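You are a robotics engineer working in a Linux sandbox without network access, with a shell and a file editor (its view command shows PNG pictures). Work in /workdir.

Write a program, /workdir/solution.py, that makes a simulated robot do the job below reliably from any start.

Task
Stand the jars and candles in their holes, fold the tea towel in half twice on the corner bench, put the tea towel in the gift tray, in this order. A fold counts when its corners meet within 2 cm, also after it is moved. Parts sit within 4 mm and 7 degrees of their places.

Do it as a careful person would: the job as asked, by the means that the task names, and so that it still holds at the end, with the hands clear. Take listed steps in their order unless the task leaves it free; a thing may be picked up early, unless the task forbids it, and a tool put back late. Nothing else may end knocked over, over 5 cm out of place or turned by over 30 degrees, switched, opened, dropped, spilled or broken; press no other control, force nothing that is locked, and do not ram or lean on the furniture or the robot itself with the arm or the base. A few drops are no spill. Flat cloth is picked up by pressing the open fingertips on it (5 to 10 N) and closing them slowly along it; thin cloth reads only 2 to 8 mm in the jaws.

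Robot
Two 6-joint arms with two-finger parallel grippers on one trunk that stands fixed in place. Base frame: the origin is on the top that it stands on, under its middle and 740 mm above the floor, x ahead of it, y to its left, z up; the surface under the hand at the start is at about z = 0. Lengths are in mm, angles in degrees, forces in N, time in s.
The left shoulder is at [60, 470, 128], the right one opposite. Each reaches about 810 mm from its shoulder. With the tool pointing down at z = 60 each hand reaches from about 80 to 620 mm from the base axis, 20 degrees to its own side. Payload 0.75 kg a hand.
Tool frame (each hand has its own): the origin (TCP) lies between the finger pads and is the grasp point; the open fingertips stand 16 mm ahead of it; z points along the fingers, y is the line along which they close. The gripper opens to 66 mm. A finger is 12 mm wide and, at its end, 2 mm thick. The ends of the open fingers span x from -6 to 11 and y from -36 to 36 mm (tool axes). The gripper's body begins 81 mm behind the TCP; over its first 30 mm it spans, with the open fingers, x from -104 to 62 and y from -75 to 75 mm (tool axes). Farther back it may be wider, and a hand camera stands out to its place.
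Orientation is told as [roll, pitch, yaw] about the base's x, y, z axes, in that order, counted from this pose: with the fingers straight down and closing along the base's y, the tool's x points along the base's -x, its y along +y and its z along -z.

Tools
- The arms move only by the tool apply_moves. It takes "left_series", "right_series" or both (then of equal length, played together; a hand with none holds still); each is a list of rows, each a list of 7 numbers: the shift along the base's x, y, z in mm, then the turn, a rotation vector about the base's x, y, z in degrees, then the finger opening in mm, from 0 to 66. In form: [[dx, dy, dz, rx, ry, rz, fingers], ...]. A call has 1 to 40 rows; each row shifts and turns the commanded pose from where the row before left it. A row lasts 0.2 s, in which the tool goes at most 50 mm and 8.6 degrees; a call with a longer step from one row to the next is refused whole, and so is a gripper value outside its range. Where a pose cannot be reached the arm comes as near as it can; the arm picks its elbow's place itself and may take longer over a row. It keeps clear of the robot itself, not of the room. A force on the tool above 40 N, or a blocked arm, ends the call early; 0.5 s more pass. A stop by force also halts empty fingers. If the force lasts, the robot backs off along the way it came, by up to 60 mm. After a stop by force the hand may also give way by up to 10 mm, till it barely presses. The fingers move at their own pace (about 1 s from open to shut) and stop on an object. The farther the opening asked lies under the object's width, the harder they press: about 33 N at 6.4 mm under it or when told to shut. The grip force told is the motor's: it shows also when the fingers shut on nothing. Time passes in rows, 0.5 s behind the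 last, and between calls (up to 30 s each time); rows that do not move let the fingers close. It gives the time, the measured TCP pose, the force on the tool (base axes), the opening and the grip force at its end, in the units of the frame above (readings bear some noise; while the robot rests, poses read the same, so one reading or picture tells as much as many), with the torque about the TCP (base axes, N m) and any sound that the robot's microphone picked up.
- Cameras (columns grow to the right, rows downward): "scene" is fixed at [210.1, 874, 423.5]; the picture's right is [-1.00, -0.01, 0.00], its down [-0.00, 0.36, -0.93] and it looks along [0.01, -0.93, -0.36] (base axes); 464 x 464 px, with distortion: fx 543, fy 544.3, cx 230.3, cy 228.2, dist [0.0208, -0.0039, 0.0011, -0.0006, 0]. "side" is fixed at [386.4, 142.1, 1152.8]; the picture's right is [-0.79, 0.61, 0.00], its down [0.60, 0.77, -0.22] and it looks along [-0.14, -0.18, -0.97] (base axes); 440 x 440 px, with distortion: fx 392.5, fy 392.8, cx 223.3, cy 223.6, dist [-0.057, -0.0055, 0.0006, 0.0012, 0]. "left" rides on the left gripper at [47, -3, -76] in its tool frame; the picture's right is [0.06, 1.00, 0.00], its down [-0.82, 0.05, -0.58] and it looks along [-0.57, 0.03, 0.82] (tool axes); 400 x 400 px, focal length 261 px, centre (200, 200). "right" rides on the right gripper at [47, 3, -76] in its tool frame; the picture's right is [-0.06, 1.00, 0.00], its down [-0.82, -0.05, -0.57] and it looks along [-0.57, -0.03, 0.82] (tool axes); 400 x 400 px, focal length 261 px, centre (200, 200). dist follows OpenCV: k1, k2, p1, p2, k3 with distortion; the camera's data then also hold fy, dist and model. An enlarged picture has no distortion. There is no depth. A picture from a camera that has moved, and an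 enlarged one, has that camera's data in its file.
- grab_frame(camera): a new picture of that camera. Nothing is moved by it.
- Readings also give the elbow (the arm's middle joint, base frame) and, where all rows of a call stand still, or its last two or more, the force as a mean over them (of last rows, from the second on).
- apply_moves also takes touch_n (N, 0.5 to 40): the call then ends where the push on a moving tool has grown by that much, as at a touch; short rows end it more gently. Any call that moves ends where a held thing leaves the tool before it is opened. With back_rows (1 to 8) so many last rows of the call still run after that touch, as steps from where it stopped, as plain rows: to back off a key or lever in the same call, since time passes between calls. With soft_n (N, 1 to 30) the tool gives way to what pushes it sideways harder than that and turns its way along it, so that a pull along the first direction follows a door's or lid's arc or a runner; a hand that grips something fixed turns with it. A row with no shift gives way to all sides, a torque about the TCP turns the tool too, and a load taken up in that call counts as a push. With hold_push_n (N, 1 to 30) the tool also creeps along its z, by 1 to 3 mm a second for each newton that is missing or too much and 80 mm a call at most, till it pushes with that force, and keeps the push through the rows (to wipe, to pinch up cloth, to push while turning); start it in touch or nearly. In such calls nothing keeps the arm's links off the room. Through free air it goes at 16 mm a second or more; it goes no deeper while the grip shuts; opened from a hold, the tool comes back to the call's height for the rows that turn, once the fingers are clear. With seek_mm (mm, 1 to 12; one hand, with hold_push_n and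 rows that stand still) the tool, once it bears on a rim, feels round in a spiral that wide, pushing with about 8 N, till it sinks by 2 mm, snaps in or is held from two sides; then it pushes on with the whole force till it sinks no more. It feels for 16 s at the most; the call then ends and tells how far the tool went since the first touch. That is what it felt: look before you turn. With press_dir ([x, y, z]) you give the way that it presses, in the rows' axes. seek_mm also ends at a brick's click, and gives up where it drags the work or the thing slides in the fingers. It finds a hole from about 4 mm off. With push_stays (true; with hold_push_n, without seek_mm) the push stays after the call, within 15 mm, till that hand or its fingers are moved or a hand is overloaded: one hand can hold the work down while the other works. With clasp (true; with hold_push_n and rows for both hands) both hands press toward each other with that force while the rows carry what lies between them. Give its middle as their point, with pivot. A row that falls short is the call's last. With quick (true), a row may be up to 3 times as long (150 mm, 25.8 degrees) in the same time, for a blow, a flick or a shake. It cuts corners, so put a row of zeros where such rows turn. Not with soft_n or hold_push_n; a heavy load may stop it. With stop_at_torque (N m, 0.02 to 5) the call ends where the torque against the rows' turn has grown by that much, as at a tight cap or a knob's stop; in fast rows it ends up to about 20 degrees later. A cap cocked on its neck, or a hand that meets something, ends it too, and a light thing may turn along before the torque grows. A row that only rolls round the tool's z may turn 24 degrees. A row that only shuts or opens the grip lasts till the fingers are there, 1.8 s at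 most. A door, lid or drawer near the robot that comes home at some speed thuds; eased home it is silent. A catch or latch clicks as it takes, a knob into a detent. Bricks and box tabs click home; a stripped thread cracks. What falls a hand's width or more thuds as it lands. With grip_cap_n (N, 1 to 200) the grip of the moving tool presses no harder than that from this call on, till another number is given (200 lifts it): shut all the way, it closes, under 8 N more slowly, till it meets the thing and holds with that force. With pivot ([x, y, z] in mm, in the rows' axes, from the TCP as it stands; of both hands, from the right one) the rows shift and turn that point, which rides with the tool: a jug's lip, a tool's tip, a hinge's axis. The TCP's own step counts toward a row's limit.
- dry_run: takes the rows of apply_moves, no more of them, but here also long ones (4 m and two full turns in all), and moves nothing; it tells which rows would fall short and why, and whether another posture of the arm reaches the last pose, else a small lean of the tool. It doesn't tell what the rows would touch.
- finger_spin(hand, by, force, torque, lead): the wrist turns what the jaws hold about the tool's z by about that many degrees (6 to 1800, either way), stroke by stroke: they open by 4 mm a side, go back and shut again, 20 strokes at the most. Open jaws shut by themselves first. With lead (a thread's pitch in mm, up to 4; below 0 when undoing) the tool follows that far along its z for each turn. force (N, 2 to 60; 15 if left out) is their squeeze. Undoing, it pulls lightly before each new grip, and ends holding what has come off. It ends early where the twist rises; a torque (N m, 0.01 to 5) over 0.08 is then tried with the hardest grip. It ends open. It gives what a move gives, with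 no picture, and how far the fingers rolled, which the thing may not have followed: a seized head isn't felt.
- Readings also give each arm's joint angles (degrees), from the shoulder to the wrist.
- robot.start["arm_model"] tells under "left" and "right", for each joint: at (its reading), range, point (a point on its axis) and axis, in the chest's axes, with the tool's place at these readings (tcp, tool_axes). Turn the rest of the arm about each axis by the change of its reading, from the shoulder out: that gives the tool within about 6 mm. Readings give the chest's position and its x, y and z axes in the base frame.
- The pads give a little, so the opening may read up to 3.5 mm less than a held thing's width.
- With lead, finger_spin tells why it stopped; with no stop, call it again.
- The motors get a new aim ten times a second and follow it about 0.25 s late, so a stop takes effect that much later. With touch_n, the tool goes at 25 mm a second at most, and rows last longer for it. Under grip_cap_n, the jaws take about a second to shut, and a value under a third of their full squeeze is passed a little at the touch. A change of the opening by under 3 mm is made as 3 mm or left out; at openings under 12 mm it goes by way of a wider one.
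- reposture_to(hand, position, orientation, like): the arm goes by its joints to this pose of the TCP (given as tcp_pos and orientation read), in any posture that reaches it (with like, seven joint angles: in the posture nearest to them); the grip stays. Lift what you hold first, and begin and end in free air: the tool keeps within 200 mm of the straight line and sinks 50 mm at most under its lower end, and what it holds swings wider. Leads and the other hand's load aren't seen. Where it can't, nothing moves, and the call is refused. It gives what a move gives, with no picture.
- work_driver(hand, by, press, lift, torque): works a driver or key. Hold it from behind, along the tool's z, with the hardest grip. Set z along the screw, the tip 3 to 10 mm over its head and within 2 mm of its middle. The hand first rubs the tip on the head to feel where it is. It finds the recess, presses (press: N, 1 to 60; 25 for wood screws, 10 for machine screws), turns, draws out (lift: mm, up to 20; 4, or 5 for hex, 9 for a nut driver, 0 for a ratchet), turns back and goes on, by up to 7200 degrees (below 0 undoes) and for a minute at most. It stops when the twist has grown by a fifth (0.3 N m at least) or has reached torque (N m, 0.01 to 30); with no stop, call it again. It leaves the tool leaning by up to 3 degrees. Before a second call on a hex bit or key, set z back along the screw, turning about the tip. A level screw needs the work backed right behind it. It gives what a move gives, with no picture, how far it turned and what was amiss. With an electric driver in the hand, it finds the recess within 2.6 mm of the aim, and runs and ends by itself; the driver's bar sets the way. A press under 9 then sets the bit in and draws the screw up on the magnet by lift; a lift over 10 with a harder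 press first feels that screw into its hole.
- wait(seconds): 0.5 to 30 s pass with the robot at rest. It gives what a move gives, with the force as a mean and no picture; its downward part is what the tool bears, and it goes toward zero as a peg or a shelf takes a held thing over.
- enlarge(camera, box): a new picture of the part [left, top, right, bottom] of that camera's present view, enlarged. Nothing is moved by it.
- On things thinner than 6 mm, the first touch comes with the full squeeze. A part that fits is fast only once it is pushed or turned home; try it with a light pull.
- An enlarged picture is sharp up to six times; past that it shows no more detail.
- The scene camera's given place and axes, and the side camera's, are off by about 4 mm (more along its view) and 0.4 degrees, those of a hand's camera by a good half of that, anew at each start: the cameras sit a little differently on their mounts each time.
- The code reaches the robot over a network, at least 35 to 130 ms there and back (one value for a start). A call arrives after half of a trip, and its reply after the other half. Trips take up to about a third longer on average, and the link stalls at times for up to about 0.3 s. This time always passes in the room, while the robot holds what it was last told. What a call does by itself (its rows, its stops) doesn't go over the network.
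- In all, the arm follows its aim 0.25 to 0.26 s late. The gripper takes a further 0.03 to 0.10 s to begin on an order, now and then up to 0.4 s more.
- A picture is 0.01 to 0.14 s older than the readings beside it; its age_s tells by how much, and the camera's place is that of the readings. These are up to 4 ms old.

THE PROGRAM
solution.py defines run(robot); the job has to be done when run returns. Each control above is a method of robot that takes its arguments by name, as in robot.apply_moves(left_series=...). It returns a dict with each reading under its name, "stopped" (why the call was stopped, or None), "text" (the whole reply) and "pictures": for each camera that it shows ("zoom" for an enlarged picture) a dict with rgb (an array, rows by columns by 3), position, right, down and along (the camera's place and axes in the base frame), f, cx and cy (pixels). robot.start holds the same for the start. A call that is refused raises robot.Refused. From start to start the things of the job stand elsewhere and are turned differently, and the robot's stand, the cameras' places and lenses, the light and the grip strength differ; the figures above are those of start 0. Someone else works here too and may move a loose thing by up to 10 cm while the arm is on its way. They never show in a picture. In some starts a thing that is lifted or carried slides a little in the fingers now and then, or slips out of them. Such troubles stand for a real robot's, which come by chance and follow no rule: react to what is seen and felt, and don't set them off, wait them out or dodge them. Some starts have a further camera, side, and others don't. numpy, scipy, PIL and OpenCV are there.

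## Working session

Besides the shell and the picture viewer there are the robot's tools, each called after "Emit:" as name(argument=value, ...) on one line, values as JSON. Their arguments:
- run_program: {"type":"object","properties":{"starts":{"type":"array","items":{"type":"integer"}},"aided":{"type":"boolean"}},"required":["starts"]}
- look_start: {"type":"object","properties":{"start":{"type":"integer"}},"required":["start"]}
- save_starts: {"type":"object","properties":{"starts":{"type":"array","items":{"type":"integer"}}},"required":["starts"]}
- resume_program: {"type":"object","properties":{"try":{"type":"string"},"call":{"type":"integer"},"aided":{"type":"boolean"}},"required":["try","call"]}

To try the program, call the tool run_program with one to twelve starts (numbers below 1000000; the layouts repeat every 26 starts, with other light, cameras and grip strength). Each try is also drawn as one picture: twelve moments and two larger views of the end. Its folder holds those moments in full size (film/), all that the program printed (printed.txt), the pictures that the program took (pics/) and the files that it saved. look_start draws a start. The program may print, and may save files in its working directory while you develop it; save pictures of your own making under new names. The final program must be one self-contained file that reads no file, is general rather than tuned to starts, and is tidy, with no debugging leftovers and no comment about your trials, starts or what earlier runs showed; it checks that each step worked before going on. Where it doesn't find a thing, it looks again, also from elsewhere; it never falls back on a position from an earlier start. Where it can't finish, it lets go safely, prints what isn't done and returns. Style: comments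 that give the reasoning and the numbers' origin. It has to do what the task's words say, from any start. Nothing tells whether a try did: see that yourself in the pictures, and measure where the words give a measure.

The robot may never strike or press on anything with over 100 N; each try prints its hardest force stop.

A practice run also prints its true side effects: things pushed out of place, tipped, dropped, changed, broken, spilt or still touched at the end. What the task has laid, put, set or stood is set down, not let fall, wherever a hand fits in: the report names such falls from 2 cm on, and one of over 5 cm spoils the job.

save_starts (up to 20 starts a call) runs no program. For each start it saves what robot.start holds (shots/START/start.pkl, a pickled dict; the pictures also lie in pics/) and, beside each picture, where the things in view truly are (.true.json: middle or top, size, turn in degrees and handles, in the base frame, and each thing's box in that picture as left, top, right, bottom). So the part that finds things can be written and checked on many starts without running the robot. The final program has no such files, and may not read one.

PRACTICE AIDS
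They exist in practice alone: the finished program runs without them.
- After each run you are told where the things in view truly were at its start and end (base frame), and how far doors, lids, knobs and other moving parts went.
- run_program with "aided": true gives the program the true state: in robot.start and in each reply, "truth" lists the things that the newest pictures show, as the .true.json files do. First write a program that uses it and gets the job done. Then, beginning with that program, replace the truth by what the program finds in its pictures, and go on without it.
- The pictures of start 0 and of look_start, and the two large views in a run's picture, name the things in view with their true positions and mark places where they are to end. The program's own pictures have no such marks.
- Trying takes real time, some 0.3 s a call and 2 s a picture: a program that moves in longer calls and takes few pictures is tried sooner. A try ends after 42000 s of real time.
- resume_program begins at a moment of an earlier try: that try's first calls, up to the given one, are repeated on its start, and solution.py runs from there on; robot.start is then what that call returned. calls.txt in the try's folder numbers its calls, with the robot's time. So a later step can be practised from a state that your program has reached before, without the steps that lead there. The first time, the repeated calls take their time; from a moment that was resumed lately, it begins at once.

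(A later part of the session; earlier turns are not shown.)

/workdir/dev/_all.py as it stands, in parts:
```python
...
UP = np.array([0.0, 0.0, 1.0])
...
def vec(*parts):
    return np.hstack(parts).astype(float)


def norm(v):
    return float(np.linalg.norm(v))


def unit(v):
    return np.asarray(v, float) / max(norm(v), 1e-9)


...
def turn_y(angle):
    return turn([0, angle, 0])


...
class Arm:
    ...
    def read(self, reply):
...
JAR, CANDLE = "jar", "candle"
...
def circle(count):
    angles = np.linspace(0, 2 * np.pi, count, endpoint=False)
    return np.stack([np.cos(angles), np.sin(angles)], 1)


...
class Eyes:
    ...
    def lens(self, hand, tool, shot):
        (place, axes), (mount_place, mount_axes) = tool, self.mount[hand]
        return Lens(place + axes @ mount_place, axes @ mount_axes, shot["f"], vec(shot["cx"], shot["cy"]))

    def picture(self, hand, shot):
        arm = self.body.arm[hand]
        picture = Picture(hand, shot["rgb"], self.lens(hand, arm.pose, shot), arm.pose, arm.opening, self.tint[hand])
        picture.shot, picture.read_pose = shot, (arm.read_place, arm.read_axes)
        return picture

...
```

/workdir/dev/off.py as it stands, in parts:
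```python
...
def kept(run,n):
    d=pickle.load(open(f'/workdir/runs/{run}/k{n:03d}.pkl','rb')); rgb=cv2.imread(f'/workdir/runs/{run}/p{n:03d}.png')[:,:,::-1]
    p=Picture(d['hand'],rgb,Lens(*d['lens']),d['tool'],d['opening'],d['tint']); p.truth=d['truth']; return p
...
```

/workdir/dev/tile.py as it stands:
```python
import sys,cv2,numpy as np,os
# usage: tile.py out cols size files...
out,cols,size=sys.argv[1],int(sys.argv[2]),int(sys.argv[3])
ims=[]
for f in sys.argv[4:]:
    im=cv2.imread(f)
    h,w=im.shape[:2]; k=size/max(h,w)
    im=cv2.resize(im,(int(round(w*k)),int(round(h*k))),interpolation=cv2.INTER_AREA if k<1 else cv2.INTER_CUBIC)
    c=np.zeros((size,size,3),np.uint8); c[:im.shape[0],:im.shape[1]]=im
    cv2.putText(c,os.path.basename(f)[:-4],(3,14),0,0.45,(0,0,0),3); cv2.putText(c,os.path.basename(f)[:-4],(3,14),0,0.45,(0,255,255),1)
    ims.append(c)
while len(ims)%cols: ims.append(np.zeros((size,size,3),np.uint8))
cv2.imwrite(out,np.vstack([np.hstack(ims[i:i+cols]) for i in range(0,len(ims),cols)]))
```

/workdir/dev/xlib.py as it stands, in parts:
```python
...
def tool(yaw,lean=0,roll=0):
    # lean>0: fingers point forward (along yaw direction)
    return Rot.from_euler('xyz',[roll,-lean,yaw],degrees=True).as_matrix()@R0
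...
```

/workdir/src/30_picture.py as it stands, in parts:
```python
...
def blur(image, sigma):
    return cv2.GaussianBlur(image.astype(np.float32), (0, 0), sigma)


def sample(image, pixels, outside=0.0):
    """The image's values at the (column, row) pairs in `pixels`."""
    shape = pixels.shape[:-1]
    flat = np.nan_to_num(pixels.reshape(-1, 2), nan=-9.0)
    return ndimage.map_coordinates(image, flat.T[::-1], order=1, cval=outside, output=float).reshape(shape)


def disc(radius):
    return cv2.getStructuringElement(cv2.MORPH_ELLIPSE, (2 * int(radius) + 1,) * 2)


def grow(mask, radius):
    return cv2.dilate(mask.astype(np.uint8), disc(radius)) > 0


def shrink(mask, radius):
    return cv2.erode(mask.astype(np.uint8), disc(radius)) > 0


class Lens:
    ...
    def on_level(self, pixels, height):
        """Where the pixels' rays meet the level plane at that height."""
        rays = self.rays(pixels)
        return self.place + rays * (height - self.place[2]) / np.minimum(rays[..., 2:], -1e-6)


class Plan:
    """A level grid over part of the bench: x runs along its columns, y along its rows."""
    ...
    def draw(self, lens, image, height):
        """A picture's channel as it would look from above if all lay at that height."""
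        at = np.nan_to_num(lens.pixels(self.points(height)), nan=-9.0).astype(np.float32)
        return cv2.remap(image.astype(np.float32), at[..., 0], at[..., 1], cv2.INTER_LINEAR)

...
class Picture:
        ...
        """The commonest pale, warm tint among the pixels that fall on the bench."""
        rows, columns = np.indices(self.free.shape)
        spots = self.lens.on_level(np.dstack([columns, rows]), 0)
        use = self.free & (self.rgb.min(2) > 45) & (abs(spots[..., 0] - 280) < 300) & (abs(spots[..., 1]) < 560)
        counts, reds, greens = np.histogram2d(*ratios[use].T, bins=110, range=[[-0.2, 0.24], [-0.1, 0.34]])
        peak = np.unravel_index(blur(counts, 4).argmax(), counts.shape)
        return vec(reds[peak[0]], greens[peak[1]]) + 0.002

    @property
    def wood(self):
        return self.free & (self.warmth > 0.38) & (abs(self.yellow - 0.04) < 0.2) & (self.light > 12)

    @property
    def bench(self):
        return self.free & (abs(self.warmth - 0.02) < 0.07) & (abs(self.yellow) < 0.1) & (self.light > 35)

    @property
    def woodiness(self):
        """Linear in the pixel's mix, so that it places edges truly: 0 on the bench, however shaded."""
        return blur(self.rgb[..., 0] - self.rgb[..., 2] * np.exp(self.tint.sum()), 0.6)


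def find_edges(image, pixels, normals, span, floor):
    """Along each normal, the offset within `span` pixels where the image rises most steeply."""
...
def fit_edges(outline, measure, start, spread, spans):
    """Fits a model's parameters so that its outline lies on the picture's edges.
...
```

Emit:
run_program(starts=[2,6,21], aided=true)

```text
start 2: the program ran to its end; ended at 390 s after 211 calls; force stops 0; side effects: none; picture: runs/027_start2/film.png
truly, at the start (base frame, mm): gift tray middle [317.0, -305.0, 12.0], turned -74.0 degrees; jam jar middle [256.0, 394.0, 33.0], turned -90.0 degrees; jam jar middle [330.0, 394.0, 33.0], turned -90.0 degrees; jam jar middle [404.0, 394.0, 33.0], turned -90.0 degrees; beeswax candle middle [256.0, 326.0, 41.0], turned -90.0 degrees; beeswax candle middle [352.0, 326.0, 41.0], turned -94.0 degrees; beeswax candle middle [404.0, 326.0, 41.0], turned -90.0 degrees; tea towel middle [339.0, 25.0, 21.0], its own corners [[338.0, 142.0, 2.0], [279.0, 7.0, 2.0], [370.0, -80.0, 1.0], [404.0, 107.0, 1.0]], 23% lying open; corner bench top [300.0, 28.0, 0.0], turned -90.0 degrees; gift tray top [262.0, -320.0, 6.0], turned -74.0 degrees; plywood goods board middle [330.0, 362.0, 5.0], turned -90.0 degrees
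truly, at the end (base frame, mm): gift tray middle [309.0, -300.0, 12.0], turned -74.0 degrees; jam jar middle [418.0, -210.0, 51.0], turned 172.0 degrees; jam jar middle [428.0, -268.0, 33.0], turned -175.0 degrees; jam jar middle [448.0, -340.0, 33.0], turned 175.0 degrees; beeswax candle middle [349.0, -212.0, 41.0], turned -160.0 degrees; beeswax candle middle [369.0, -284.0, 41.0], turned 165.0 degrees; beeswax candle middle [390.0, -356.0, 41.0], turned 150.0 degrees; tea towel middle [339.0, 25.0, 21.0], its own corners [[338.0, 142.0, 2.0], [279.0, 7.0, 2.0], [370.0, -80.0, 1.0], [404.0, 107.0, 1.0]], 23% lying open; corner bench top [300.0, 28.0, 0.0], turned -90.0 degrees; gift tray top [255.0, -316.0, 6.0], turned -74.0 degrees; plywood goods board middle [330.0, 362.0, 5.0], turned -90.0 degrees; green t-shirt middle [379.0, 560.0, 35.0], its own corners (two of the hem, then the upper outer ends) [[281.0, 538.0, 2.0], [371.0, 525.0, 1.0], [450.0, 489.0, 1.0], [344.0, 658.0, 1.0]], the middle of its top edge [476.0, 599.0, 8.0], 22% lying open
off [ 3.5 -1.4  0. ] -359.3658202460304
candle 3 trk True servo [-0.6  0.7  1.7] true [-0.9 -1.2  2. ] 1 after [  1.3  -9.2 -19.7] t 16 None
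    open [ -6.8  -7.7 -23.7] end [  2.1 -11.2 -18. ] 0
jar 0 trk False servo [-0.8  0.1  2.1] true [ 1.4 11.3  1. ] 1 after [  2.7 -10.6   1. ] t 14 None
    open [ -1.9 -10.9  -2.4] end [5.4 0.3 0. ] 0
candle 4 trk False servo [-1.4 -1.   1. ] true [-0.3 -7.1  0. ] 2 after [  1.6  -7.3 -18. ] t 16 stopped in row 5 (right hand): it sank and bears again, or is held from two sides; the commanded pose is now the measured one
    open [  1.7  -7.5 -17.9] end [  2.7 -13.1 -18. ] 0
jar 1 trk False servo [-0.8 -0.6  7.6] true [-2.3  7.4  0. ] 0 after [ -1.1 -11.  -10.5] t 11 stopped in row 5 (right hand): it sank and bears again, or is held from two sides; the commanded pose is now the measured one
    open [ -1.2 -10.6 -10.5] end [ -2.3  -2.6 -18. ] 0
candle 5 trk False servo [-2.2 -0.4  2.1] true [-0.3 11.   1. ] 0 after [ -9.    4.2 -17. ] t 19 stopped in row 5 (right hand): it sank and bears again, or is held from two sides; the commanded pose is now the measured one
    open [ -8.7   4.3 -17. ] end [ -7.3  15.  -18. ] 0
jar 2 trk False servo [-1.6 -2.   2.3] true [ 7.7 -4.1  1. ] 0 after [ -7.9   4.2 -16.6] t 14 stopped in row 5 (right hand): it sank and bears again, or is held from two sides; the commanded pose is now the measured one
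    open [ -7.9   4.2 -16.6] end [  1.7   1.9 -18. ] 0

start 6: the program ran to its end; ended at 373 s after 211 calls; force stops 0; side effects: none; picture: runs/027_start6/film.png
truly, at the start (base frame, mm): gift tray middle [379.0, -396.0, 12.0], turned -59.0 degrees; jam jar middle [305.0, 254.0, 33.0], turned 93.0 degrees; jam jar middle [442.0, 213.0, 33.0], turned 79.0 degrees; jam jar middle [467.0, 306.0, 33.0], turned -73.0 degrees; beeswax candle middle [336.0, 207.0, 41.0], turned -10.0 degrees; beeswax candle middle [387.0, 246.0, 41.0], turned 18.0 degrees; beeswax candle middle [513.0, 203.0, 35.0], turned -1.0 degrees; tea towel middle [399.0, -33.0, 23.0], its own corners [[426.0, 79.0, 2.0], [348.0, -48.0, 1.0], [391.0, -160.0, 1.0], [483.0, 32.0, 1.0]], 22% lying open; corner bench top [350.0, -72.0, 0.0], turned -90.0 degrees; gift tray top [331.0, -425.0, 6.0], turned -59.0 degrees; plywood goods board middle [380.0, 262.0, 5.0], turned -90.0 degrees; green t-shirt middle [429.0, 460.0, 35.0], its own corners (two of the hem, then the upper outer ends) [[331.0, 438.0, 2.0], [421.0, 425.0, 1.0], [500.0, 389.0, 1.0], [394.0, 558.0, 1.0]], the middle of its top edge [526.0, 499.0, 8.0], 22% lying open
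truly, at the end (base frame, mm): gift tray middle [375.0, -400.0, 12.0], turned -55.0 degrees; jam jar middle [437.0, -265.0, 44.0], turned 16.0 degrees; jam jar middle [475.0, -331.0, 33.0], turned -14.0 degrees; jam jar middle [508.0, -396.0, 40.0], turned -38.0 degrees; beeswax candle middle [383.0, -303.0, 41.0], turned -73.0 degrees; beeswax candle middle [426.0, -364.0, 41.0], turned -77.0 degrees; beeswax candle middle [470.0, -426.0, 41.0], turned -117.0 degrees; tea towel middle [399.0, -33.0, 23.0], its own corners [[426.0, 79.0, 2.0], [348.0, -48.0, 1.0], [391.0, -160.0, 1.0], [483.0, 32.0, 1.0]], 22% lying open; corner bench top [350.0, -72.0, 0.0], turned -90.0 degrees; gift tray top [329.0, -433.0, 6.0], turned -55.0 degrees; plywood goods board middle [380.0, 262.0, 5.0], turned -90.0 degrees; green t-shirt middle [429.0, 460.0, 35.0], its own corners (two of the hem, then the upper outer ends) [[331.0, 438.0, 2.0], [421.0, 425.0, 1.0], [500.0, 389.0, 1.0], [394.0, 558.0, 1.0]], the middle of its top edge [526.0, 499.0, 8.0], 22% lying open
off [-2.7 -2.4  0. ] -360.63798586432466
candle 3 trk True servo [-1.1 -0.9  3.3] true [-3.5 -2.2  0. ] 1 after [  5.2  -1.1 -15.2] t 12 stopped in row 5 (right hand): it sank and bears again, or is held from two sides; the commanded pose is now the measured one
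    open [  5.3  -1.1 -15.1] end [  1.5  -3.2 -18. ] 0
jar 0 trk True servo [ 0.5 -2.7  3.3] true [-4.9 -3.1  0. ] 1 after [-2.   2.5 -5. ] t 16 stopped in row 5 (right hand): it sank and bears again, or is held from two sides; the commanded pose is now the measured one
    open [-2.4  3.1 -4.8] end [ -6.9   0.9 -13. ] 17
candle 4 trk False servo [-1.3 -0.3  3.2] true [0.  2.2 0. ] 1 after [ 0.6 -9.2 -7.3] t 12 stopped in row 5 (right hand): it sank and bears again, or is held from two sides; the commanded pose is now the measured one
    open [ 0.7 -9.1 -7.2] end [  5.   -4.8 -18. ] 0
jar 1 trk False servo [ 0.5 -1.3  3.2] true [-2.5  5.3  0. ] 0 after [ -2.9  -9.5 -14.9] t 8 stopped in row 5 (right hand): it sank and bears again, or is held from two sides; the commanded pose is now the measured one
    open [ -2.6  -9.8 -15. ] end [ -6.5  -3.7 -18. ] 0
candle 5 trk False servo [-0.7 -0.9  3.4] true [ 2.7 10.7  0. ] 0 after [ -4.1 -11.2 -15. ] t 13 stopped in row 5 (right hand): it sank and bears again, or is held from two sides; the commanded pose is now the measured one
    open [ -4.1 -11.2 -14.9] end [  0.7  -0.3 -18. ] 0
jar 2 trk False servo [-1.3 -0.6  3.9] true [ 8.8 12.   0. ] 1 after [ 2.9 10.1  3.8] t 14 None
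    open [ 3.3 10.1  3.6] end [ -8.2  16.  -20. ] 63

start 21: the program ran to its end; ended at 384 s after 211 calls; force stops 0; side effects: none; picture: runs/027_start21/film.png
truly, at the start (base frame, mm): gift tray middle [326.0, -363.0, 12.0], turned 108.0 degrees; jam jar middle [289.0, 301.0, 33.0], turned 97.0 degrees; jam jar middle [381.0, 309.0, 33.0], turned -88.0 degrees; jam jar middle [440.0, 326.0, 33.0], turned -110.0 degrees; beeswax candle middle [320.0, 254.0, 41.0], turned -118.0 degrees; beeswax candle middle [384.0, 241.0, 41.0], turned -88.0 degrees; beeswax candle middle [434.0, 222.0, 41.0], turned -12.0 degrees; tea towel middle [475.0, -61.0, 21.0], its own corners [[501.0, 56.0, 2.0], [413.0, -67.0, 1.0], [435.0, -168.0, 1.0], [551.0, -5.0, 1.0]], 24% lying open; corner bench top [350.0, -72.0, 0.0], turned -90.0 degrees; gift tray top [380.0, -346.0, 6.0], turned 108.0 degrees; plywood goods board middle [383.0, 277.0, 5.0], turned -88.0 degrees; green t-shirt middle [428.0, 460.0, 35.0], its own corners (two of the hem, then the upper outer ends) [[331.0, 439.0, 2.0], [421.0, 425.0, 1.0], [500.0, 389.0, 1.0], [394.0, 558.0, 1.0]], the middle of its top edge [526.0, 499.0, 8.0], 22% lying open
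truly, at the end (base frame, mm): gift tray middle [312.0, -360.0, 12.0], turned 108.0 degrees; jam jar middle [221.0, -470.0, 33.0], turned -15.0 degrees; jam jar middle [197.0, -399.0, 33.0], turned -159.0 degrees; jam jar middle [173.0, -328.0, 33.0], turned 92.0 degrees; beeswax candle middle [278.0, -451.0, 41.0], turned 132.0 degrees; beeswax candle middle [250.0, -388.0, 59.0], turned -178.0 degrees; beeswax candle middle [229.0, -309.0, 41.0], turned -98.0 degrees; tea towel middle [475.0, -61.0, 21.0], its own corners [[501.0, 56.0, 2.0], [413.0, -67.0, 1.0], [435.0, -168.0, 1.0], [551.0, -5.0, 1.0]], 24% lying open; corner bench top [350.0, -72.0, 0.0], turned -90.0 degrees; gift tray top [366.0, -342.0, 6.0], turned 108.0 degrees; plywood goods board middle [380.0, 278.0, 5.0], turned -88.0 degrees; green t-shirt middle [428.0, 460.0, 35.0], its own corners (two of the hem, then the upper outer ends) [[331.0, 439.0, 2.0], [421.0, 425.0, 1.0], [500.0, 389.0, 1.0], [394.0, 558.0, 1.0]], the middle of its top edge [526.0, 499.0, 8.0], 22% lying open
off [1.8 1.  0. ] 0.21164344869404772
candle 3 trk True servo [-2.  -0.1 -0.5] true [0.8 0.5 2. ] 0 after [ -9.4  -1.4 -21.2] t 19 None
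    open [ -9.3  -1.3 -21.1] end [ -6.2  -1.5 -18. ] 0
jar 0 trk True servo [-0.4  0.   2.2] true [2.7 0.4 5. ] 0 after [ -6.5   0.1 -21.1] t 11 stopped in row 5 (right hand): it sank and bears again, or is held from two sides; the commanded pose is now the measured one
    open [ -6.    0.1 -21.2] end [ -3.3   0.4 -18. ] 0
candle 4 trk False servo [-1.4  0.5  3.5] true [3.6 0.1 9. ] 0 after [-6.2 -2.8 -5.5] t 18 None
    open [-6.2 -3.  -5.4] end [-0.4 -3.9  0. ] 0
jar 1 trk False servo [-2.8  1.1  3.4] true [-1.7 -7.4 -2. ] 5 after [-2.   4.6 -8.9] t 16 stopped in row 5 (right hand): it sank and bears again, or is held from two sides; the commanded pose is now the measured one
    open [-2.1  4.6 -8.8] end [ -2.7  -3.4 -18. ] 0
candle 5 trk True servo [-0.3  0.   2.3] true [1.2 0.4 7. ] 1 after [-10.6  -1.2 -23.4] t 19 None
    open [-10.7  -1.3 -23.3] end [ -8.8  -1.6 -18. ] 0
jar 2 trk False servo [ 0.4 -0.5  1.9] true [4.2 1.4 7. ] 1 after [ -4.8  -2.1 -21.5] t 11 stopped in row 5 (right hand): it sank and bears again, or is held from two sides; the commanded pose is now the measured one
    open [ -4.8  -2.9 -21.5] end [ -0.8  -0.6 -18. ] 0
```

```bash
cd /workdir && d=runs/027_start2; python3 dev/tile.py viz/a.png 4 380 $d/p01[2-9].png $d/p02[0-7].png; grep -h -A3 "seek_m" $d/log.txt | cut -c1-330 | head -24
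```

```text
#51 t=99.5 apply right_=5 hold_p=8 seek_m=6 r [360.2, -222.2, 51.2] [-2.0, -1.8, 44.3] F[10.3, 2.2, 11.6] o20.0 g33.2
   TEXT ['the right tool went since the first touch: [1.0, -10.8, -0.8]']
#52 t=100.6 apply right_=1 r [352.1, -220.6, 47.2] [-1.5, -1.0, 44.3] F[1.3, 1.4, 0.8] o36.1 g0.0
#53 t=102.4 apply right_=6 r [352.0, -215.0, 121.9] [-1.5, 0.5, 44.2] F[-0.9, -0.1, -4.3] o36.1 g0.1
--
#82 t=154.9 apply right_=5 hold_p=8 seek_m=6 r [419.2, -207.7, 56.2] [-1.4, -1.2, 44.0] F[8.7, 4.4, 9.6] o35.9 g33.3
   TEXT ['the right tool went since the first touch: [3.4, -10.6, -0.2]']
#83 t=156.0 apply right_=1 r [414.7, -208.0, 52.8] [-1.4, -0.6, 44.1] F[3.2, 2.6, 2.0] o51.7 g0.0
#84 t=157.6 apply right_=5 r [412.2, -198.7, 114.1] [-1.4, -0.5, 44.1] F[-0.4, -1.2, -3.7] o51.7 g0.0
--
#113 t=212.7 apply right_=5 hold_p=8 seek_m=6 r [380.5, -293.7, 50.4] [-1.4, -0.9, 34.1] F[-0.4, -1.2, 6.1] o20.0 g33.2
   TEXT ['the right tool went since the first touch: [3.1, -6.3, -18.9]', 'stopped in row 5 (right hand): it sank and bears again, or is held from two sides; the commanded pose is now the measured one']
#114 t=213.7 apply right_=1 r [380.6, -293.9, 50.5] [-1.6, -0.9, 34.1] F[2.0, 0.4, 0.5] o36.1 g0.2
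#115 t=215.3 apply right_=5 r [378.2, -287.7, 130.3] [-1.7, -1.5, 34.2] F[0.2, -0.4, -4.3] o36.1 g0.0
--
#144 t=265.7 apply right_=5 hold_p=8 seek_m=6 r [435.1, -280.8, 49.3] [-1.5, -0.3, 54.8] F[-0.6, -0.3, 6.0] o35.9 g31.6
   TEXT ['the right tool went since the first touch: [-0.3, -10.5, -18.2]', 'stopped in row 5 (right hand): it sank and bears again, or is held from two sides; the commanded pose is now the measured one']
#145 t=266.8 apply right_=1 r [435.0, -280.4, 49.3] [-1.4, -0.4, 54.8] F[0.3, 1.0, 0.1] o51.7 g0.1
#146 t=268.4 apply right_=5 r [436.5, -270.7, 124.2] [-1.9, -0.9, 53.9] F[-0.3, -0.7, -2.8] o51.7 g0.0
--
#175 t=326.4 apply right_=5 hold_p=8 seek_m=6 r [389.8, -355.6, 52.1] [-1.6, -0.5, 24.2] F[-1.2, -0.6, 4.1] o20.0 g32.9
   TEXT ['the right tool went since the first touch: [-6.7, 4.5, -18.0]', 'stopped in row 5 (right hand): it sank and bears again, or is held from two sides; the commanded pose is now the measured one']
#176 t=327.5 apply right_=1 r [390.1, -355.5, 52.1] [-1.6, -0.6, 24.2] F[0.3, 0.8, 1.0] o36.1 g0.1
#177 t=329.2 apply right_=5 r [398.6, -359.9, 131.6] [-1.7, -1.3, 24.4] F[-1.5, -0.7, -3.4] o36.1 g0.1
```

View /workdir/viz/a.png

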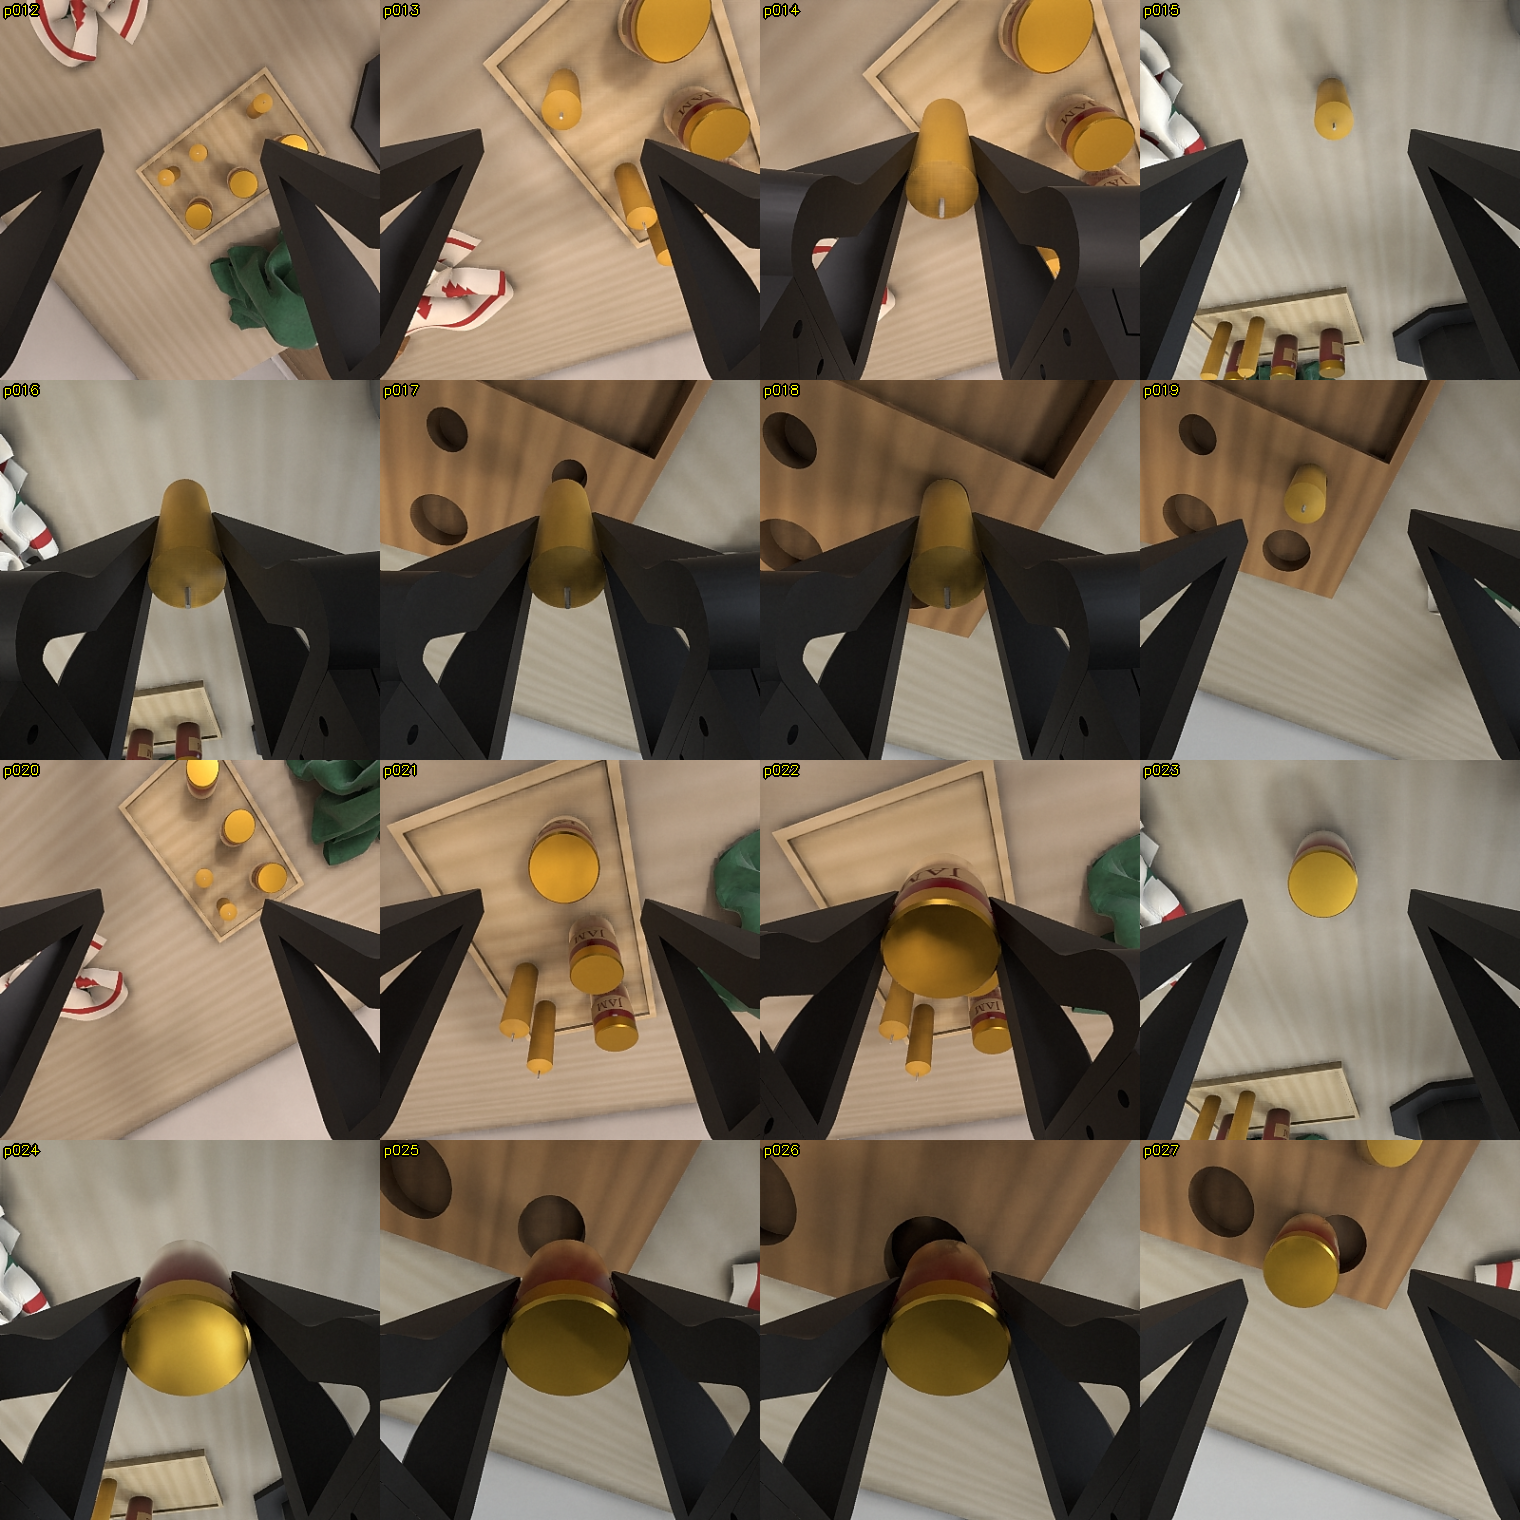

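```bash
cd /workdir && d=runs/027_start21; cat > dev/t21.py <<'E'
from off import *
import re
run=sys.argv[1]
for l in open(f'/workdir/runs/{run}/log.txt'):
    m=re.match(r'#\d+ pic (\d+) .* (held|over|hover) (\w+)',l)
    if not m: continue
    p=kept(run,int(m[1])); T=[t for t in p.truth if t['name'] in('jam jar','beeswax candle')]
    t=min(T,key=lambda t:norm(vec(t['centre'])-p.tool[0]))
    if m[2]!='hover': print(m[1],p.hand[0],m[2],t['name'][:3],((vec(t['centre'])-p.tool[0])).round(0),t['tilt'],end=' | ')
E
cd dev; python3 t21.py 027_start21; echo; grep -h "since the first" ../runs/027_start21/log.txt ../runs/027_start6/log.txt | cut -c50-80
```

```text
14 l held bee [ -1.   4. -12.] 0 | 16 r held bee [ 1.  0. -5.] 0 | 17 r over bee [ 3.  1. -3.] 1 | 18 r over bee [ 2.  1. -2.] 0 | 22 l held jam [ 2.  1. -7.] 0 | 24 r held jam [  2.  -2. -10.] 1 | 25 r over jam [-0.  1. -8.] 0 | 26 r over jam [-2.  1. -7.] 0 | 30 l held bee [ 0.  3. -8.] 1 | 32 r held bee [  1.  -0. -11.] 1 | 33 r over bee [-1. -1. -7.] 1 | 34 r over bee [-1. -0. -6.] 0 | 38 l held jam [ 1.  1. -8.] 0 | 40 r held jam [  2.   0. -12.] 0 | 41 r over jam [ -2.  -3. -16.] 1 | 42 r over jam [ -1.  -3. -16.] 5 | 46 l held bee [ 1.  1. -4.] 2 | 48 r held bee [ 2. -1. -9.] 1 | 49 r over bee [-0. -1. -4.] 1 | 50 r over bee [-0.  4. -4.] 1 | 54 l held jam [ 2.  3. -8.] 1 | 56 r held jam [  1.  -3. -10.] 1 | 57 r over jam [-6.  6. -4.] 1 | 58 r over jam [-6.  7. -5.] 1 | 
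ch: [-7.0, -1.0, -0.7]']
ch: [-6.3, 0.3, -18.1]', 'stopp
ch: [-5.3, -3.4, -0.1]']
ch: [0.3, 3.7, -12.4]', 'stoppe
ch: [-9.6, -1.0, -0.5]']
ch: [-5.5, -1.2, -16.5]', 'stop
ch: [6.3, -0.4, -18.4]', 'stopp
ch: [-2.6, 5.2, -8.0]', 'stoppe
ch: [1.9, -9.3, -10.5]', 'stopp
ch: [-3.5, -8.4, -18.1]', 'stop
ch: [-3.8, -10.6, -18.0]', 'sto
ch: [4.4, 10.8, -0.2]']
```

```bash
cd /workdir
python3 - <<'E'
import re
p='/workdir/src/30_picture.py'; s=open(p).read()
s=s.replace('''    @property
    def woodiness(self):''','''    @property
    def gold(self):
        return self.free & (self.yellow > 0.28) & (self.redness > -0.12) & (self.warmth > 0.5)

    @property
    def goldness(self):
        """Linear in the pixel's mix, like `woodiness`: 0 on bench and wood, above 0 on wax and lids."""
        red, green, blue = np.moveaxis(blur(self.rgb, 0.6), -1, 0)
        excess = green - np.sqrt(red * blue) * np.exp((self.tint[1] - self.tint[0]) / 2)
        return np.clip(excess, 0, 25) * (self.redness > -0.2)

    @property
    def woodiness(self):''')
open(p,'w').write(s)
E
cat > src/55_parts_sight.py <<'E'


# ---------------------------------------------------------------- seeing jars and candles

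PART_RADIUS = {JAR: 19.0, CANDLE: 11.0}
PART_HEIGHT = {JAR: 54.0, CANDLE: 70.0}
# The golden stretch of each part, as heights over its foot: the jar's lid and the whole candle.
GOLDEN = {JAR: (45.0, 54.0), CANDLE: (0.0, 70.0)}


class Part:
    """A jar or a candle: the middle of its foot, and its axis."""

    def __init__(self, kind, foot, axis=UP):
        self.kind, self.foot, self.axis = kind, vec(foot), unit(axis)
        self.radius, self.height = PART_RADIUS[kind], PART_HEIGHT[kind]

    def at(self, height):
        return self.foot + height * self.axis

    def outline(self, eye, count=16):
        """Points of the golden stretch's outline as seen from `eye`, with the ways along it and inward."""
        low, high = (self.at(height) for height in GOLDEN[self.kind])
        aside = np.cross(self.axis, np.cross(eye - low, self.axis))
        near, across = unit(aside), np.cross(self.axis, unit(aside))
        graze = np.arccos(min(self.radius / max(norm(aside), 1e-6), 0.999))
        shares = np.linspace(-0.94, 0.94, count)
        points, along = [], []
        for middle, outward in ((low, -self.axis), (high, self.axis)):
            # Of an end whose face shows, the far rim is the outline; else it is the near rim.
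            angles = np.pi + shares * (np.pi - graze) if (eye - middle) @ outward > 0 else shares * graze
            spokes = np.outer(np.cos(angles), near) + np.outer(np.sin(angles), across)
            points.append(middle + self.radius * spokes)
            along.append(np.cross(self.axis, spokes))
        for side in (1, -1):
            spoke = np.cos(graze) * near + side * np.sin(graze) * across
            heights = np.linspace(0.1, 0.9, 8 if self.kind == CANDLE else 2)
            points.append(low + self.radius * spoke + np.outer(heights, high - low))
            along.append(np.tile(self.axis, (len(heights), 1)))
        points = np.vstack(points)
        inward = (low + high) / 2 - points
        return points, np.vstack(along), inward / np.linalg.norm(inward, axis=1, keepdims=True)

    def mask(self, picture):
        pixels = picture.lens.pixels(self.outline(picture.lens.place)[0])
        mask = np.zeros(picture.free.shape, np.uint8)
        cv2.fillConvexPoly(mask, cv2.convexHull(np.round(np.nan_to_num(pixels)).astype(np.int32)), 1)
        return mask > 0


def fit_part(picture, changed, spread, spans):
    """Fits changed(x), a part, to the golden edges; gives it and the share of its outline that was found."""
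    goldness, gold = picture.goldness, picture.gold
    clear = shrink(picture.free, 1)

    def outline(x):
        points, along, inward = changed(x).outline(picture.lens.place)
        return [picture.lens.pixels(points + step) for step in (0, 0.2 * along, 0.2 * inward)]

    def measure(pixels, normals, span):
        offsets, valid = find_edges(goldness, pixels, normals, span, 4)
        inside, outside = (pixels + (offsets + step)[:, None] * normals for step in (2.5, -2.5))
        return offsets, valid & (sample(gold, inside) > 0.5) & (sample(gold, outside) < 0.5) & (
            sample(clear, outside) > 0.9)

    x, _, on_edge = fit_edges(outline, measure, np.zeros(len(spread)), spread, spans)
    return changed(x), on_edge.mean()


def standing_parts(picture):
    """The upright parts in a picture, each with the share of its outline that was found.

    A part may stand wherever all of its golden stretch falls on gold. Lids go first, as a
    candle also fits within a lid's picture."""
    gold = picture.gold
    if gold.sum() < 30:
        return []
    spots = picture.lens.on_level(np.argwhere(gold)[:, ::-1], 60)
    plan = Plan(np.clip(spots.min(0) - 30, (0, -700, 0), 700), np.clip(spots.max(0) + 30, (60, -640, 0), 760), 2.0)
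    unexplained, found = gold.copy(), []
    for kind, heights in ((JAR, (50, 57)), (CANDLE, (25, 45, 60, 72))):
        inner = disc((PART_RADIUS[kind] - 1) / plan.step).astype(np.float32)

        def cover(mask):
            return np.mean([cv2.filter2D(plan.draw(picture.lens, mask, height), -1, inner / inner.sum())
                            for height in heights], axis=0)

        fits = cover(gold)
        while True:
            fresh = cover(unexplained)
            _, best, _, cell = cv2.minMaxLoc((fits + fresh) * (fits > 0.86) * (fresh > 0.4))
            if best == 0:
                break
            rough = vec(plan.place(cell), 3)
            part, share = fit_part(picture, lambda x: Part(kind, rough + x), [6, 6, 3], (5, 4, 3, 2))
            fits[np.linalg.norm(plan.xy - rough[:2], axis=2) < PART_RADIUS[kind]] = 0
            if share > 0.3:
                found.append((part, share))
                unexplained &= ~grow(part.mask(picture), 2)
    return found


def held_part(picture, kind, grip_height):
    """The part between the jaws, in tool axes, and the share of its outline that was found."""
    place, axes = picture.tool

    def changed(x):
        axis = turn_y(x[2]) @ -UP
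        return Part(kind, place + axes @ (vec(x[0], 0, x[1]) - grip_height * axis), axes @ axis)

    fits = [fit_part(picture, lambda x: changed(x + [2, slid, 0]), [4, 6, 3], (12, 8, 5, 3)) for slid in (0, 7, 14)]
    part, share = max(fits, key=lambda fit: fit[1])
    return Part(kind, (part.foot - place) @ axes, part.axis @ axes), share
E
cat > dev/t22.py <<'E'
from off import *
import re,time
tiles=[]
for run in sys.argv[1:]:
  for l in open(f'/workdir/runs/{run}/log.txt'):
    m=re.match(r'#\d+ pic (\d+) .*\} (held|over|hover|board|after) ?(\w*)',l)
    if not m: continue
    p=kept(run,int(m[1])); T=[t for t in p.truth if t['name'] in('jam jar','beeswax candle')]
    im=p.rgb[:,:,::-1].astype(np.uint8).copy(); t0=time.time()
    if m[2] in('held','over'):
        t=min(T,key=lambda t:norm(vec(t['centre'])-p.tool[0])); kind=JAR if 'jar' in t['name'] else CANDLE
        q,sh=held_part(p,kind,{JAR:40,CANDLE:50}[kind]); F=[(Part(kind,p.tool[0]+p.tool[1]@q.foot,p.tool[1]@q.axis),sh)]
        if len(sys.argv)==2: print(m[1],m[2],kind[0],'%.1f %.1f t%.1f s%.2f'%(q.foot[0],q.foot[2],np.degrees(q.axis[0]),sh),end=' | ')
    else:
        F=standing_parts(p); o=[]
        for q,sh in F:
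            t=min(T,key=lambda t:norm(vec(t['centre'])[:2]-q.foot[:2])); o.append('%s%s%s%.1f'%(q.kind[0],'' if q.kind[0]==t['name'].split()[1][0] else '!!',(q.foot-vec(t['centre'][:2],t['foot_top_z'][0])).round().astype(int),sh))
        if len(sys.argv)==2: print('\n',m[1],m[2],p.hand[0],' '.join(o),end=' | ')
    im=cv2.resize(im,None,fx=2,fy=2)
    for q,sh in F:
        for u in p.lens.pixels(q.outline(p.lens.place)[0]): cv2.circle(im,tuple((u*2+.5).round().astype(int).tolist()),1,(255,0,0),-1)
    if int(m[1])<28: tiles.append(im[:500,150:650])
cv2.imwrite('/workdir/viz/a.png',cv2.resize(np.vstack([np.hstack(tiles[i:i+4]) for i in range(0,16,4)]),(1400,1400),interpolation=cv2.INTER_AREA))
E
cd dev; time python3 t22.py 027_start6
```

```text
 12 board l j[ -1  -1 -10]0.7 j[  5   1 -10]1.0 c[  2  -1 -12]1.0 c[ 1  1 -8]0.7 | 
 13 hover l c[ 1  1 -6]0.9 c[ 4  3 -7]0.7 | 14 held c 2.0 53.4 t1.0 s0.40 | 
 15 hover r j[  7  10 -10]1.0 c[1 0 3]0.3 | 16 held c 4.0 48.2 t2.3 s0.38 | 17 over c 4.1 48.0 t2.5 s0.27 | 18 over c 4.4 49.4 t0.7 s0.31 | 
 19 after r c[ 1  3 -3]0.5 | 
 20 board l j[ 2 -2 -9]1.0 j[  3   1 -11]1.0 j[ -3  -2 -11]0.9 c[  0  -1 -10]1.0 c[-3  2 -1]0.6 | 
 21 hover l j[ 9 -1 -6]0.8 j[ 3  1 -5]0.9 c[ 8  0 -9]0.9 c[-3  2 -1]0.4 | 22 held j 2.0 40.0 t0.0 s0.00 | 
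 23 hover r j[ 2  1 -1]0.6 | 24 held j 5.6 46.2 t-3.2 s0.44 | 25 over j 4.7 44.6 t1.2 s0.42 | 26 over j 4.4 44.6 t1.4 s0.47 | 
 27 after r j[ 7 10 -7]0.7 | 
 28 board l j[  6   1 -11]1.0 c[  2  -1 -11]1.0 | 
 29 hover l j[ 5  0 -7]0.8 c[ 2  2 -6]1.0 c[ 3  1 -5]0.6 | 30 held c 2.6 42.7 t3.9 s0.50 | 
 31 hover r c[-2  0  3]0.3 | 32 held c 6.4 53.5 t1.8 s0.38 | 33 over c 6.6 52.7 t2.1 s0.31 | 34 over c 7.1 51.0 t3.0 s0.31 | 
 35 after r c[ 1  4 -4]0.5 c[ 1  4 -5]0.5 | 
 36 board l j[ 2 -3 -9]0.9 j[  4   0 -11]1.0 c[-2  1 -2]0.7 | 
 37 hover l j[ 3  1 -6]0.8 c[ 5  0 -7]0.6 | 38 held j 2.4 30.6 t0.2 s0.39 | 
 39 hover r  | 40 held j 8.2 47.8 t-4.6 s0.44 | 41 over j 6.0 46.6 t0.8 s0.56 | 42 over j 5.9 46.5 t1.1 s0.50 | 
 43 after r j[ 5 14 -4]0.4 j[ 2  5 -7]0.9 | 
 44 board l j[  6   1 -11]1.0 | 
 45 hover l c[ 2  1 -7]0.9 | 46 held c 1.3 41.2 t4.2 s0.54 | 
 47 hover r c[-2  1  3]0.3 | 48 held c 3.3 50.6 t2.3 s0.44 | 49 over c 3.2 50.0 t3.0 s0.48 | 50 over c 3.0 51.8 t1.3 s0.35 | 
 51 after r c[ 2  5 -7]0.6 c[ 1  5 -4]0.3 | 
 52 board l j[  4  -1 -11]1.0 | 
 53 hover l j[ 3  2 -7]0.8 | 54 held j 2.5 28.8 t0.6 s0.42 | 
 55 hover r  | 56 held j 3.4 44.1 t-2.1 s0.36 | 57 over j 3.0 44.4 t-1.4 s0.28 | 58 over j 2.7 44.2 t-0.9 s0.31 | 
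 59 after r c[-1  4 -5]0.5 c[-3  5 -7]0.5 c[-7  9 -8]0.5 | 
real	0m3.298s
user	0m3.328s
sys	0m0.137s
```

View /workdir/viz/a.png

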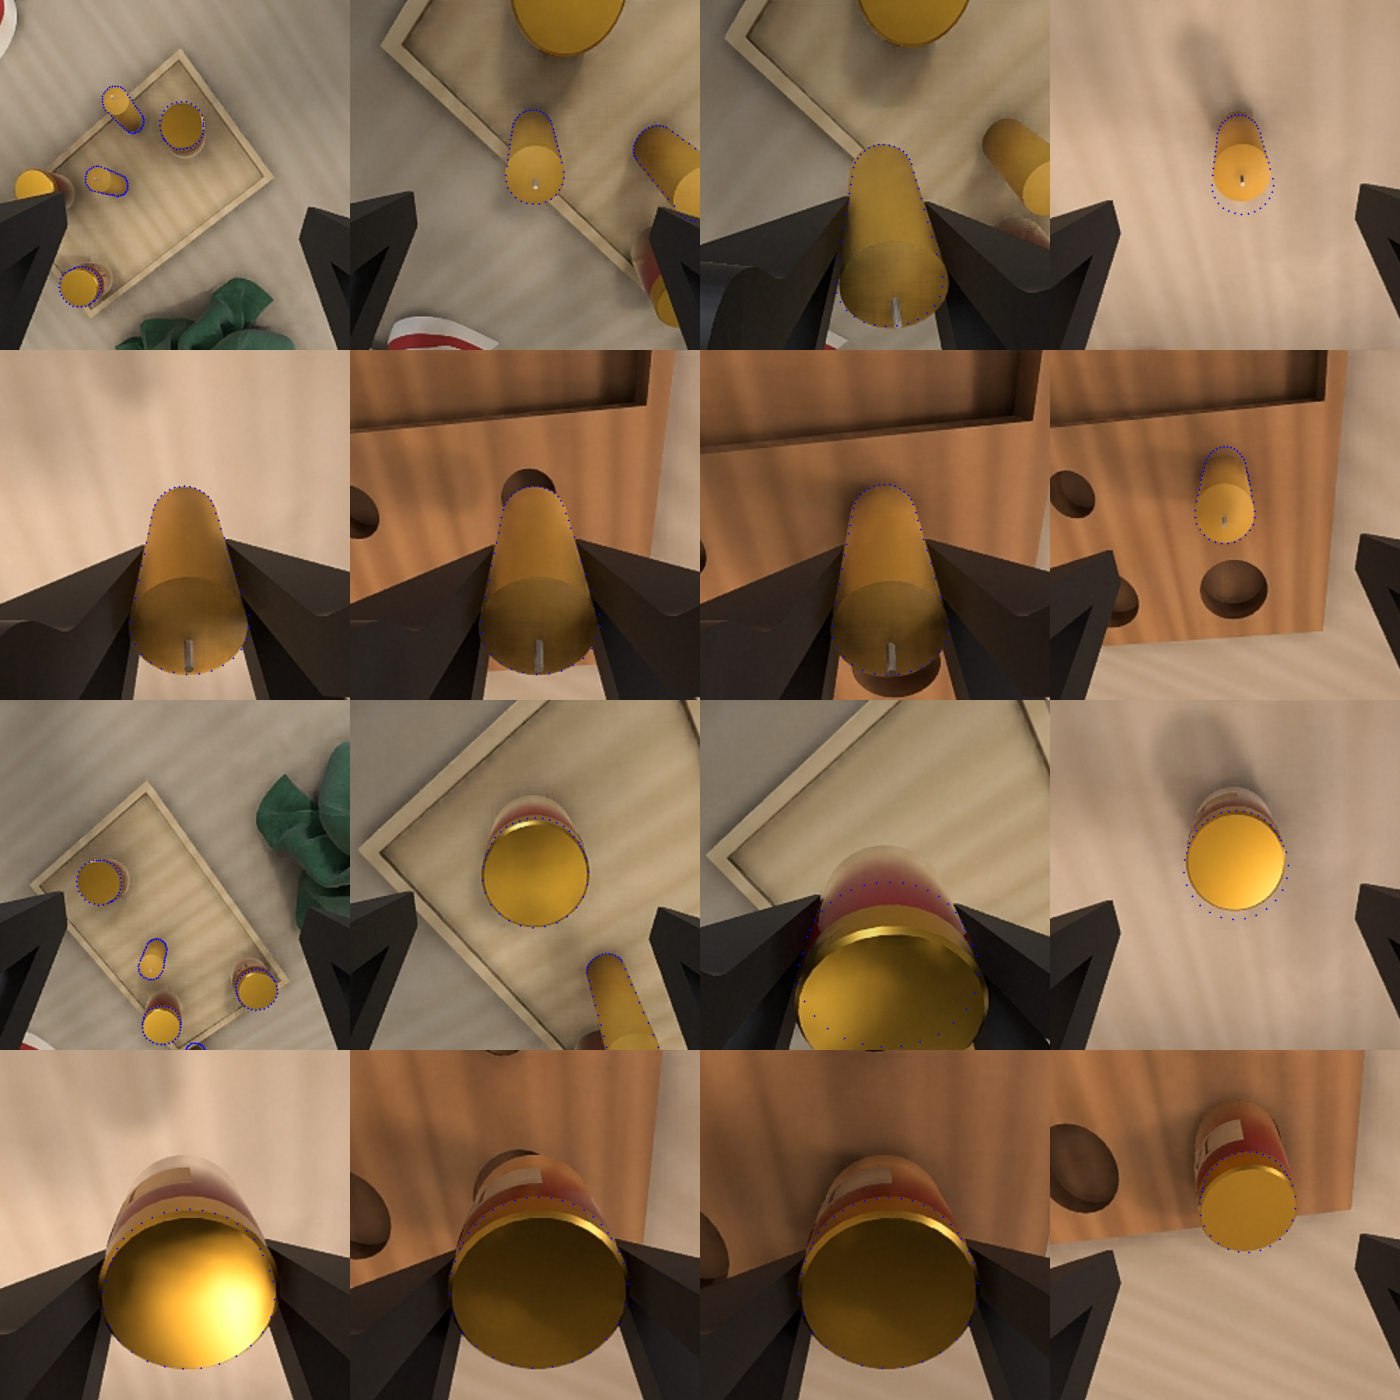

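```bash
cd /workdir/dev; python3 t21.py 027_start6; echo; grep -h "^pick\|^put" ../runs/027_start6/log.txt | head -12; python3 - <<'E'
from off import *
a=kept('027_start6',21); b=kept('027_start2',15); c=kept('027_start2',21); d=kept('027_start6',44)
cr=lambda p,x,y,r: cv2.resize(p.rgb[max(y-r,0):y+r,max(x-r,0):x+r,::-1].astype(np.uint8),(450,450),interpolation=cv2.INTER_CUBIC)
e=kept('027_start2',23)
cv2.imwrite('/workdir/viz/a.png',np.hstack([cr(c,150,285,50),cr(c,258,240,65),cr(e,60,365,35)]))
E
```

```text
14 l held bee [ -3.   1. -15.] 1 | 16 r held bee [-1. -6. -5.] 1 | 17 r over bee [-6. -6. -9.] 1 | 18 r over bee [-6. -5. -9.] 1 | 22 l held jam [-2. -2. -3.] 0 | 24 r held jam [ -3.  -7. -10.] 1 | 25 r over jam [ -7.  -5. -13.] 0 | 26 r over jam [ -6.  -7. -14.] 1 | 30 l held bee [-4.  0. -7.] 1 | 32 r held bee [  1.  -8. -11.] 1 | 33 r over bee [ -8.  -7. -15.] 1 | 34 r over bee [ -8.  -7. -15.] 1 | 38 l held jam [-4. -1. -1.] 0 | 40 r held jam [  1.  -8. -12.] 1 | 41 r over jam [ -8.  -8. -16.] 0 | 42 r over jam [ -7.  -9. -16.] 0 | 46 l held bee [-3. -0. -5.] 0 | 48 r held bee [ 2. -5. -9.] 0 | 49 r over bee [ -6.  -6. -12.] 1 | 50 r over bee [ -6.  -6. -12.] 0 | 54 l held jam [-4. -1. -0.] 0 | 56 r held jam [ 2. -6. -7.] 0 | 57 r over jam [  5.  -5. -11.] 0 | 58 r over jam [  5.  -5. -12.] 1 | 
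pick left candle [0.6 0.  0.3] 20.1 32.8
put [-0.3  0.4 -0.7] [-0.3  1.  -5.9]
pick right candle [ 0.2 -0.9 -8.8] 20.4 33.5
pick left jar [-2.1  0.8 -8.4] 35.7 32.4
put [-1.1 -0.2  0. ] [-1.4 -0.5 -3. ]
pick right jar [ 1.6  1.8 -0.3] 36.4 32.9
pick left candle [ 1.5  0.1 -6.9] 20.1 33.0
put [-0.6 -0.  -0.3] [-1.6  0.5 -7.7]
pick right candle [-0.4  1.  -2.6] 20.1 33.0
pick left jar [ 0.1  0.7 -9.5] 36.0 33.0
put [ 0.2  1.  -0.2] [-0.1  2.1 -6.1]
pick right jar [-0.6  2.   0.6] 36.0 32.8
```

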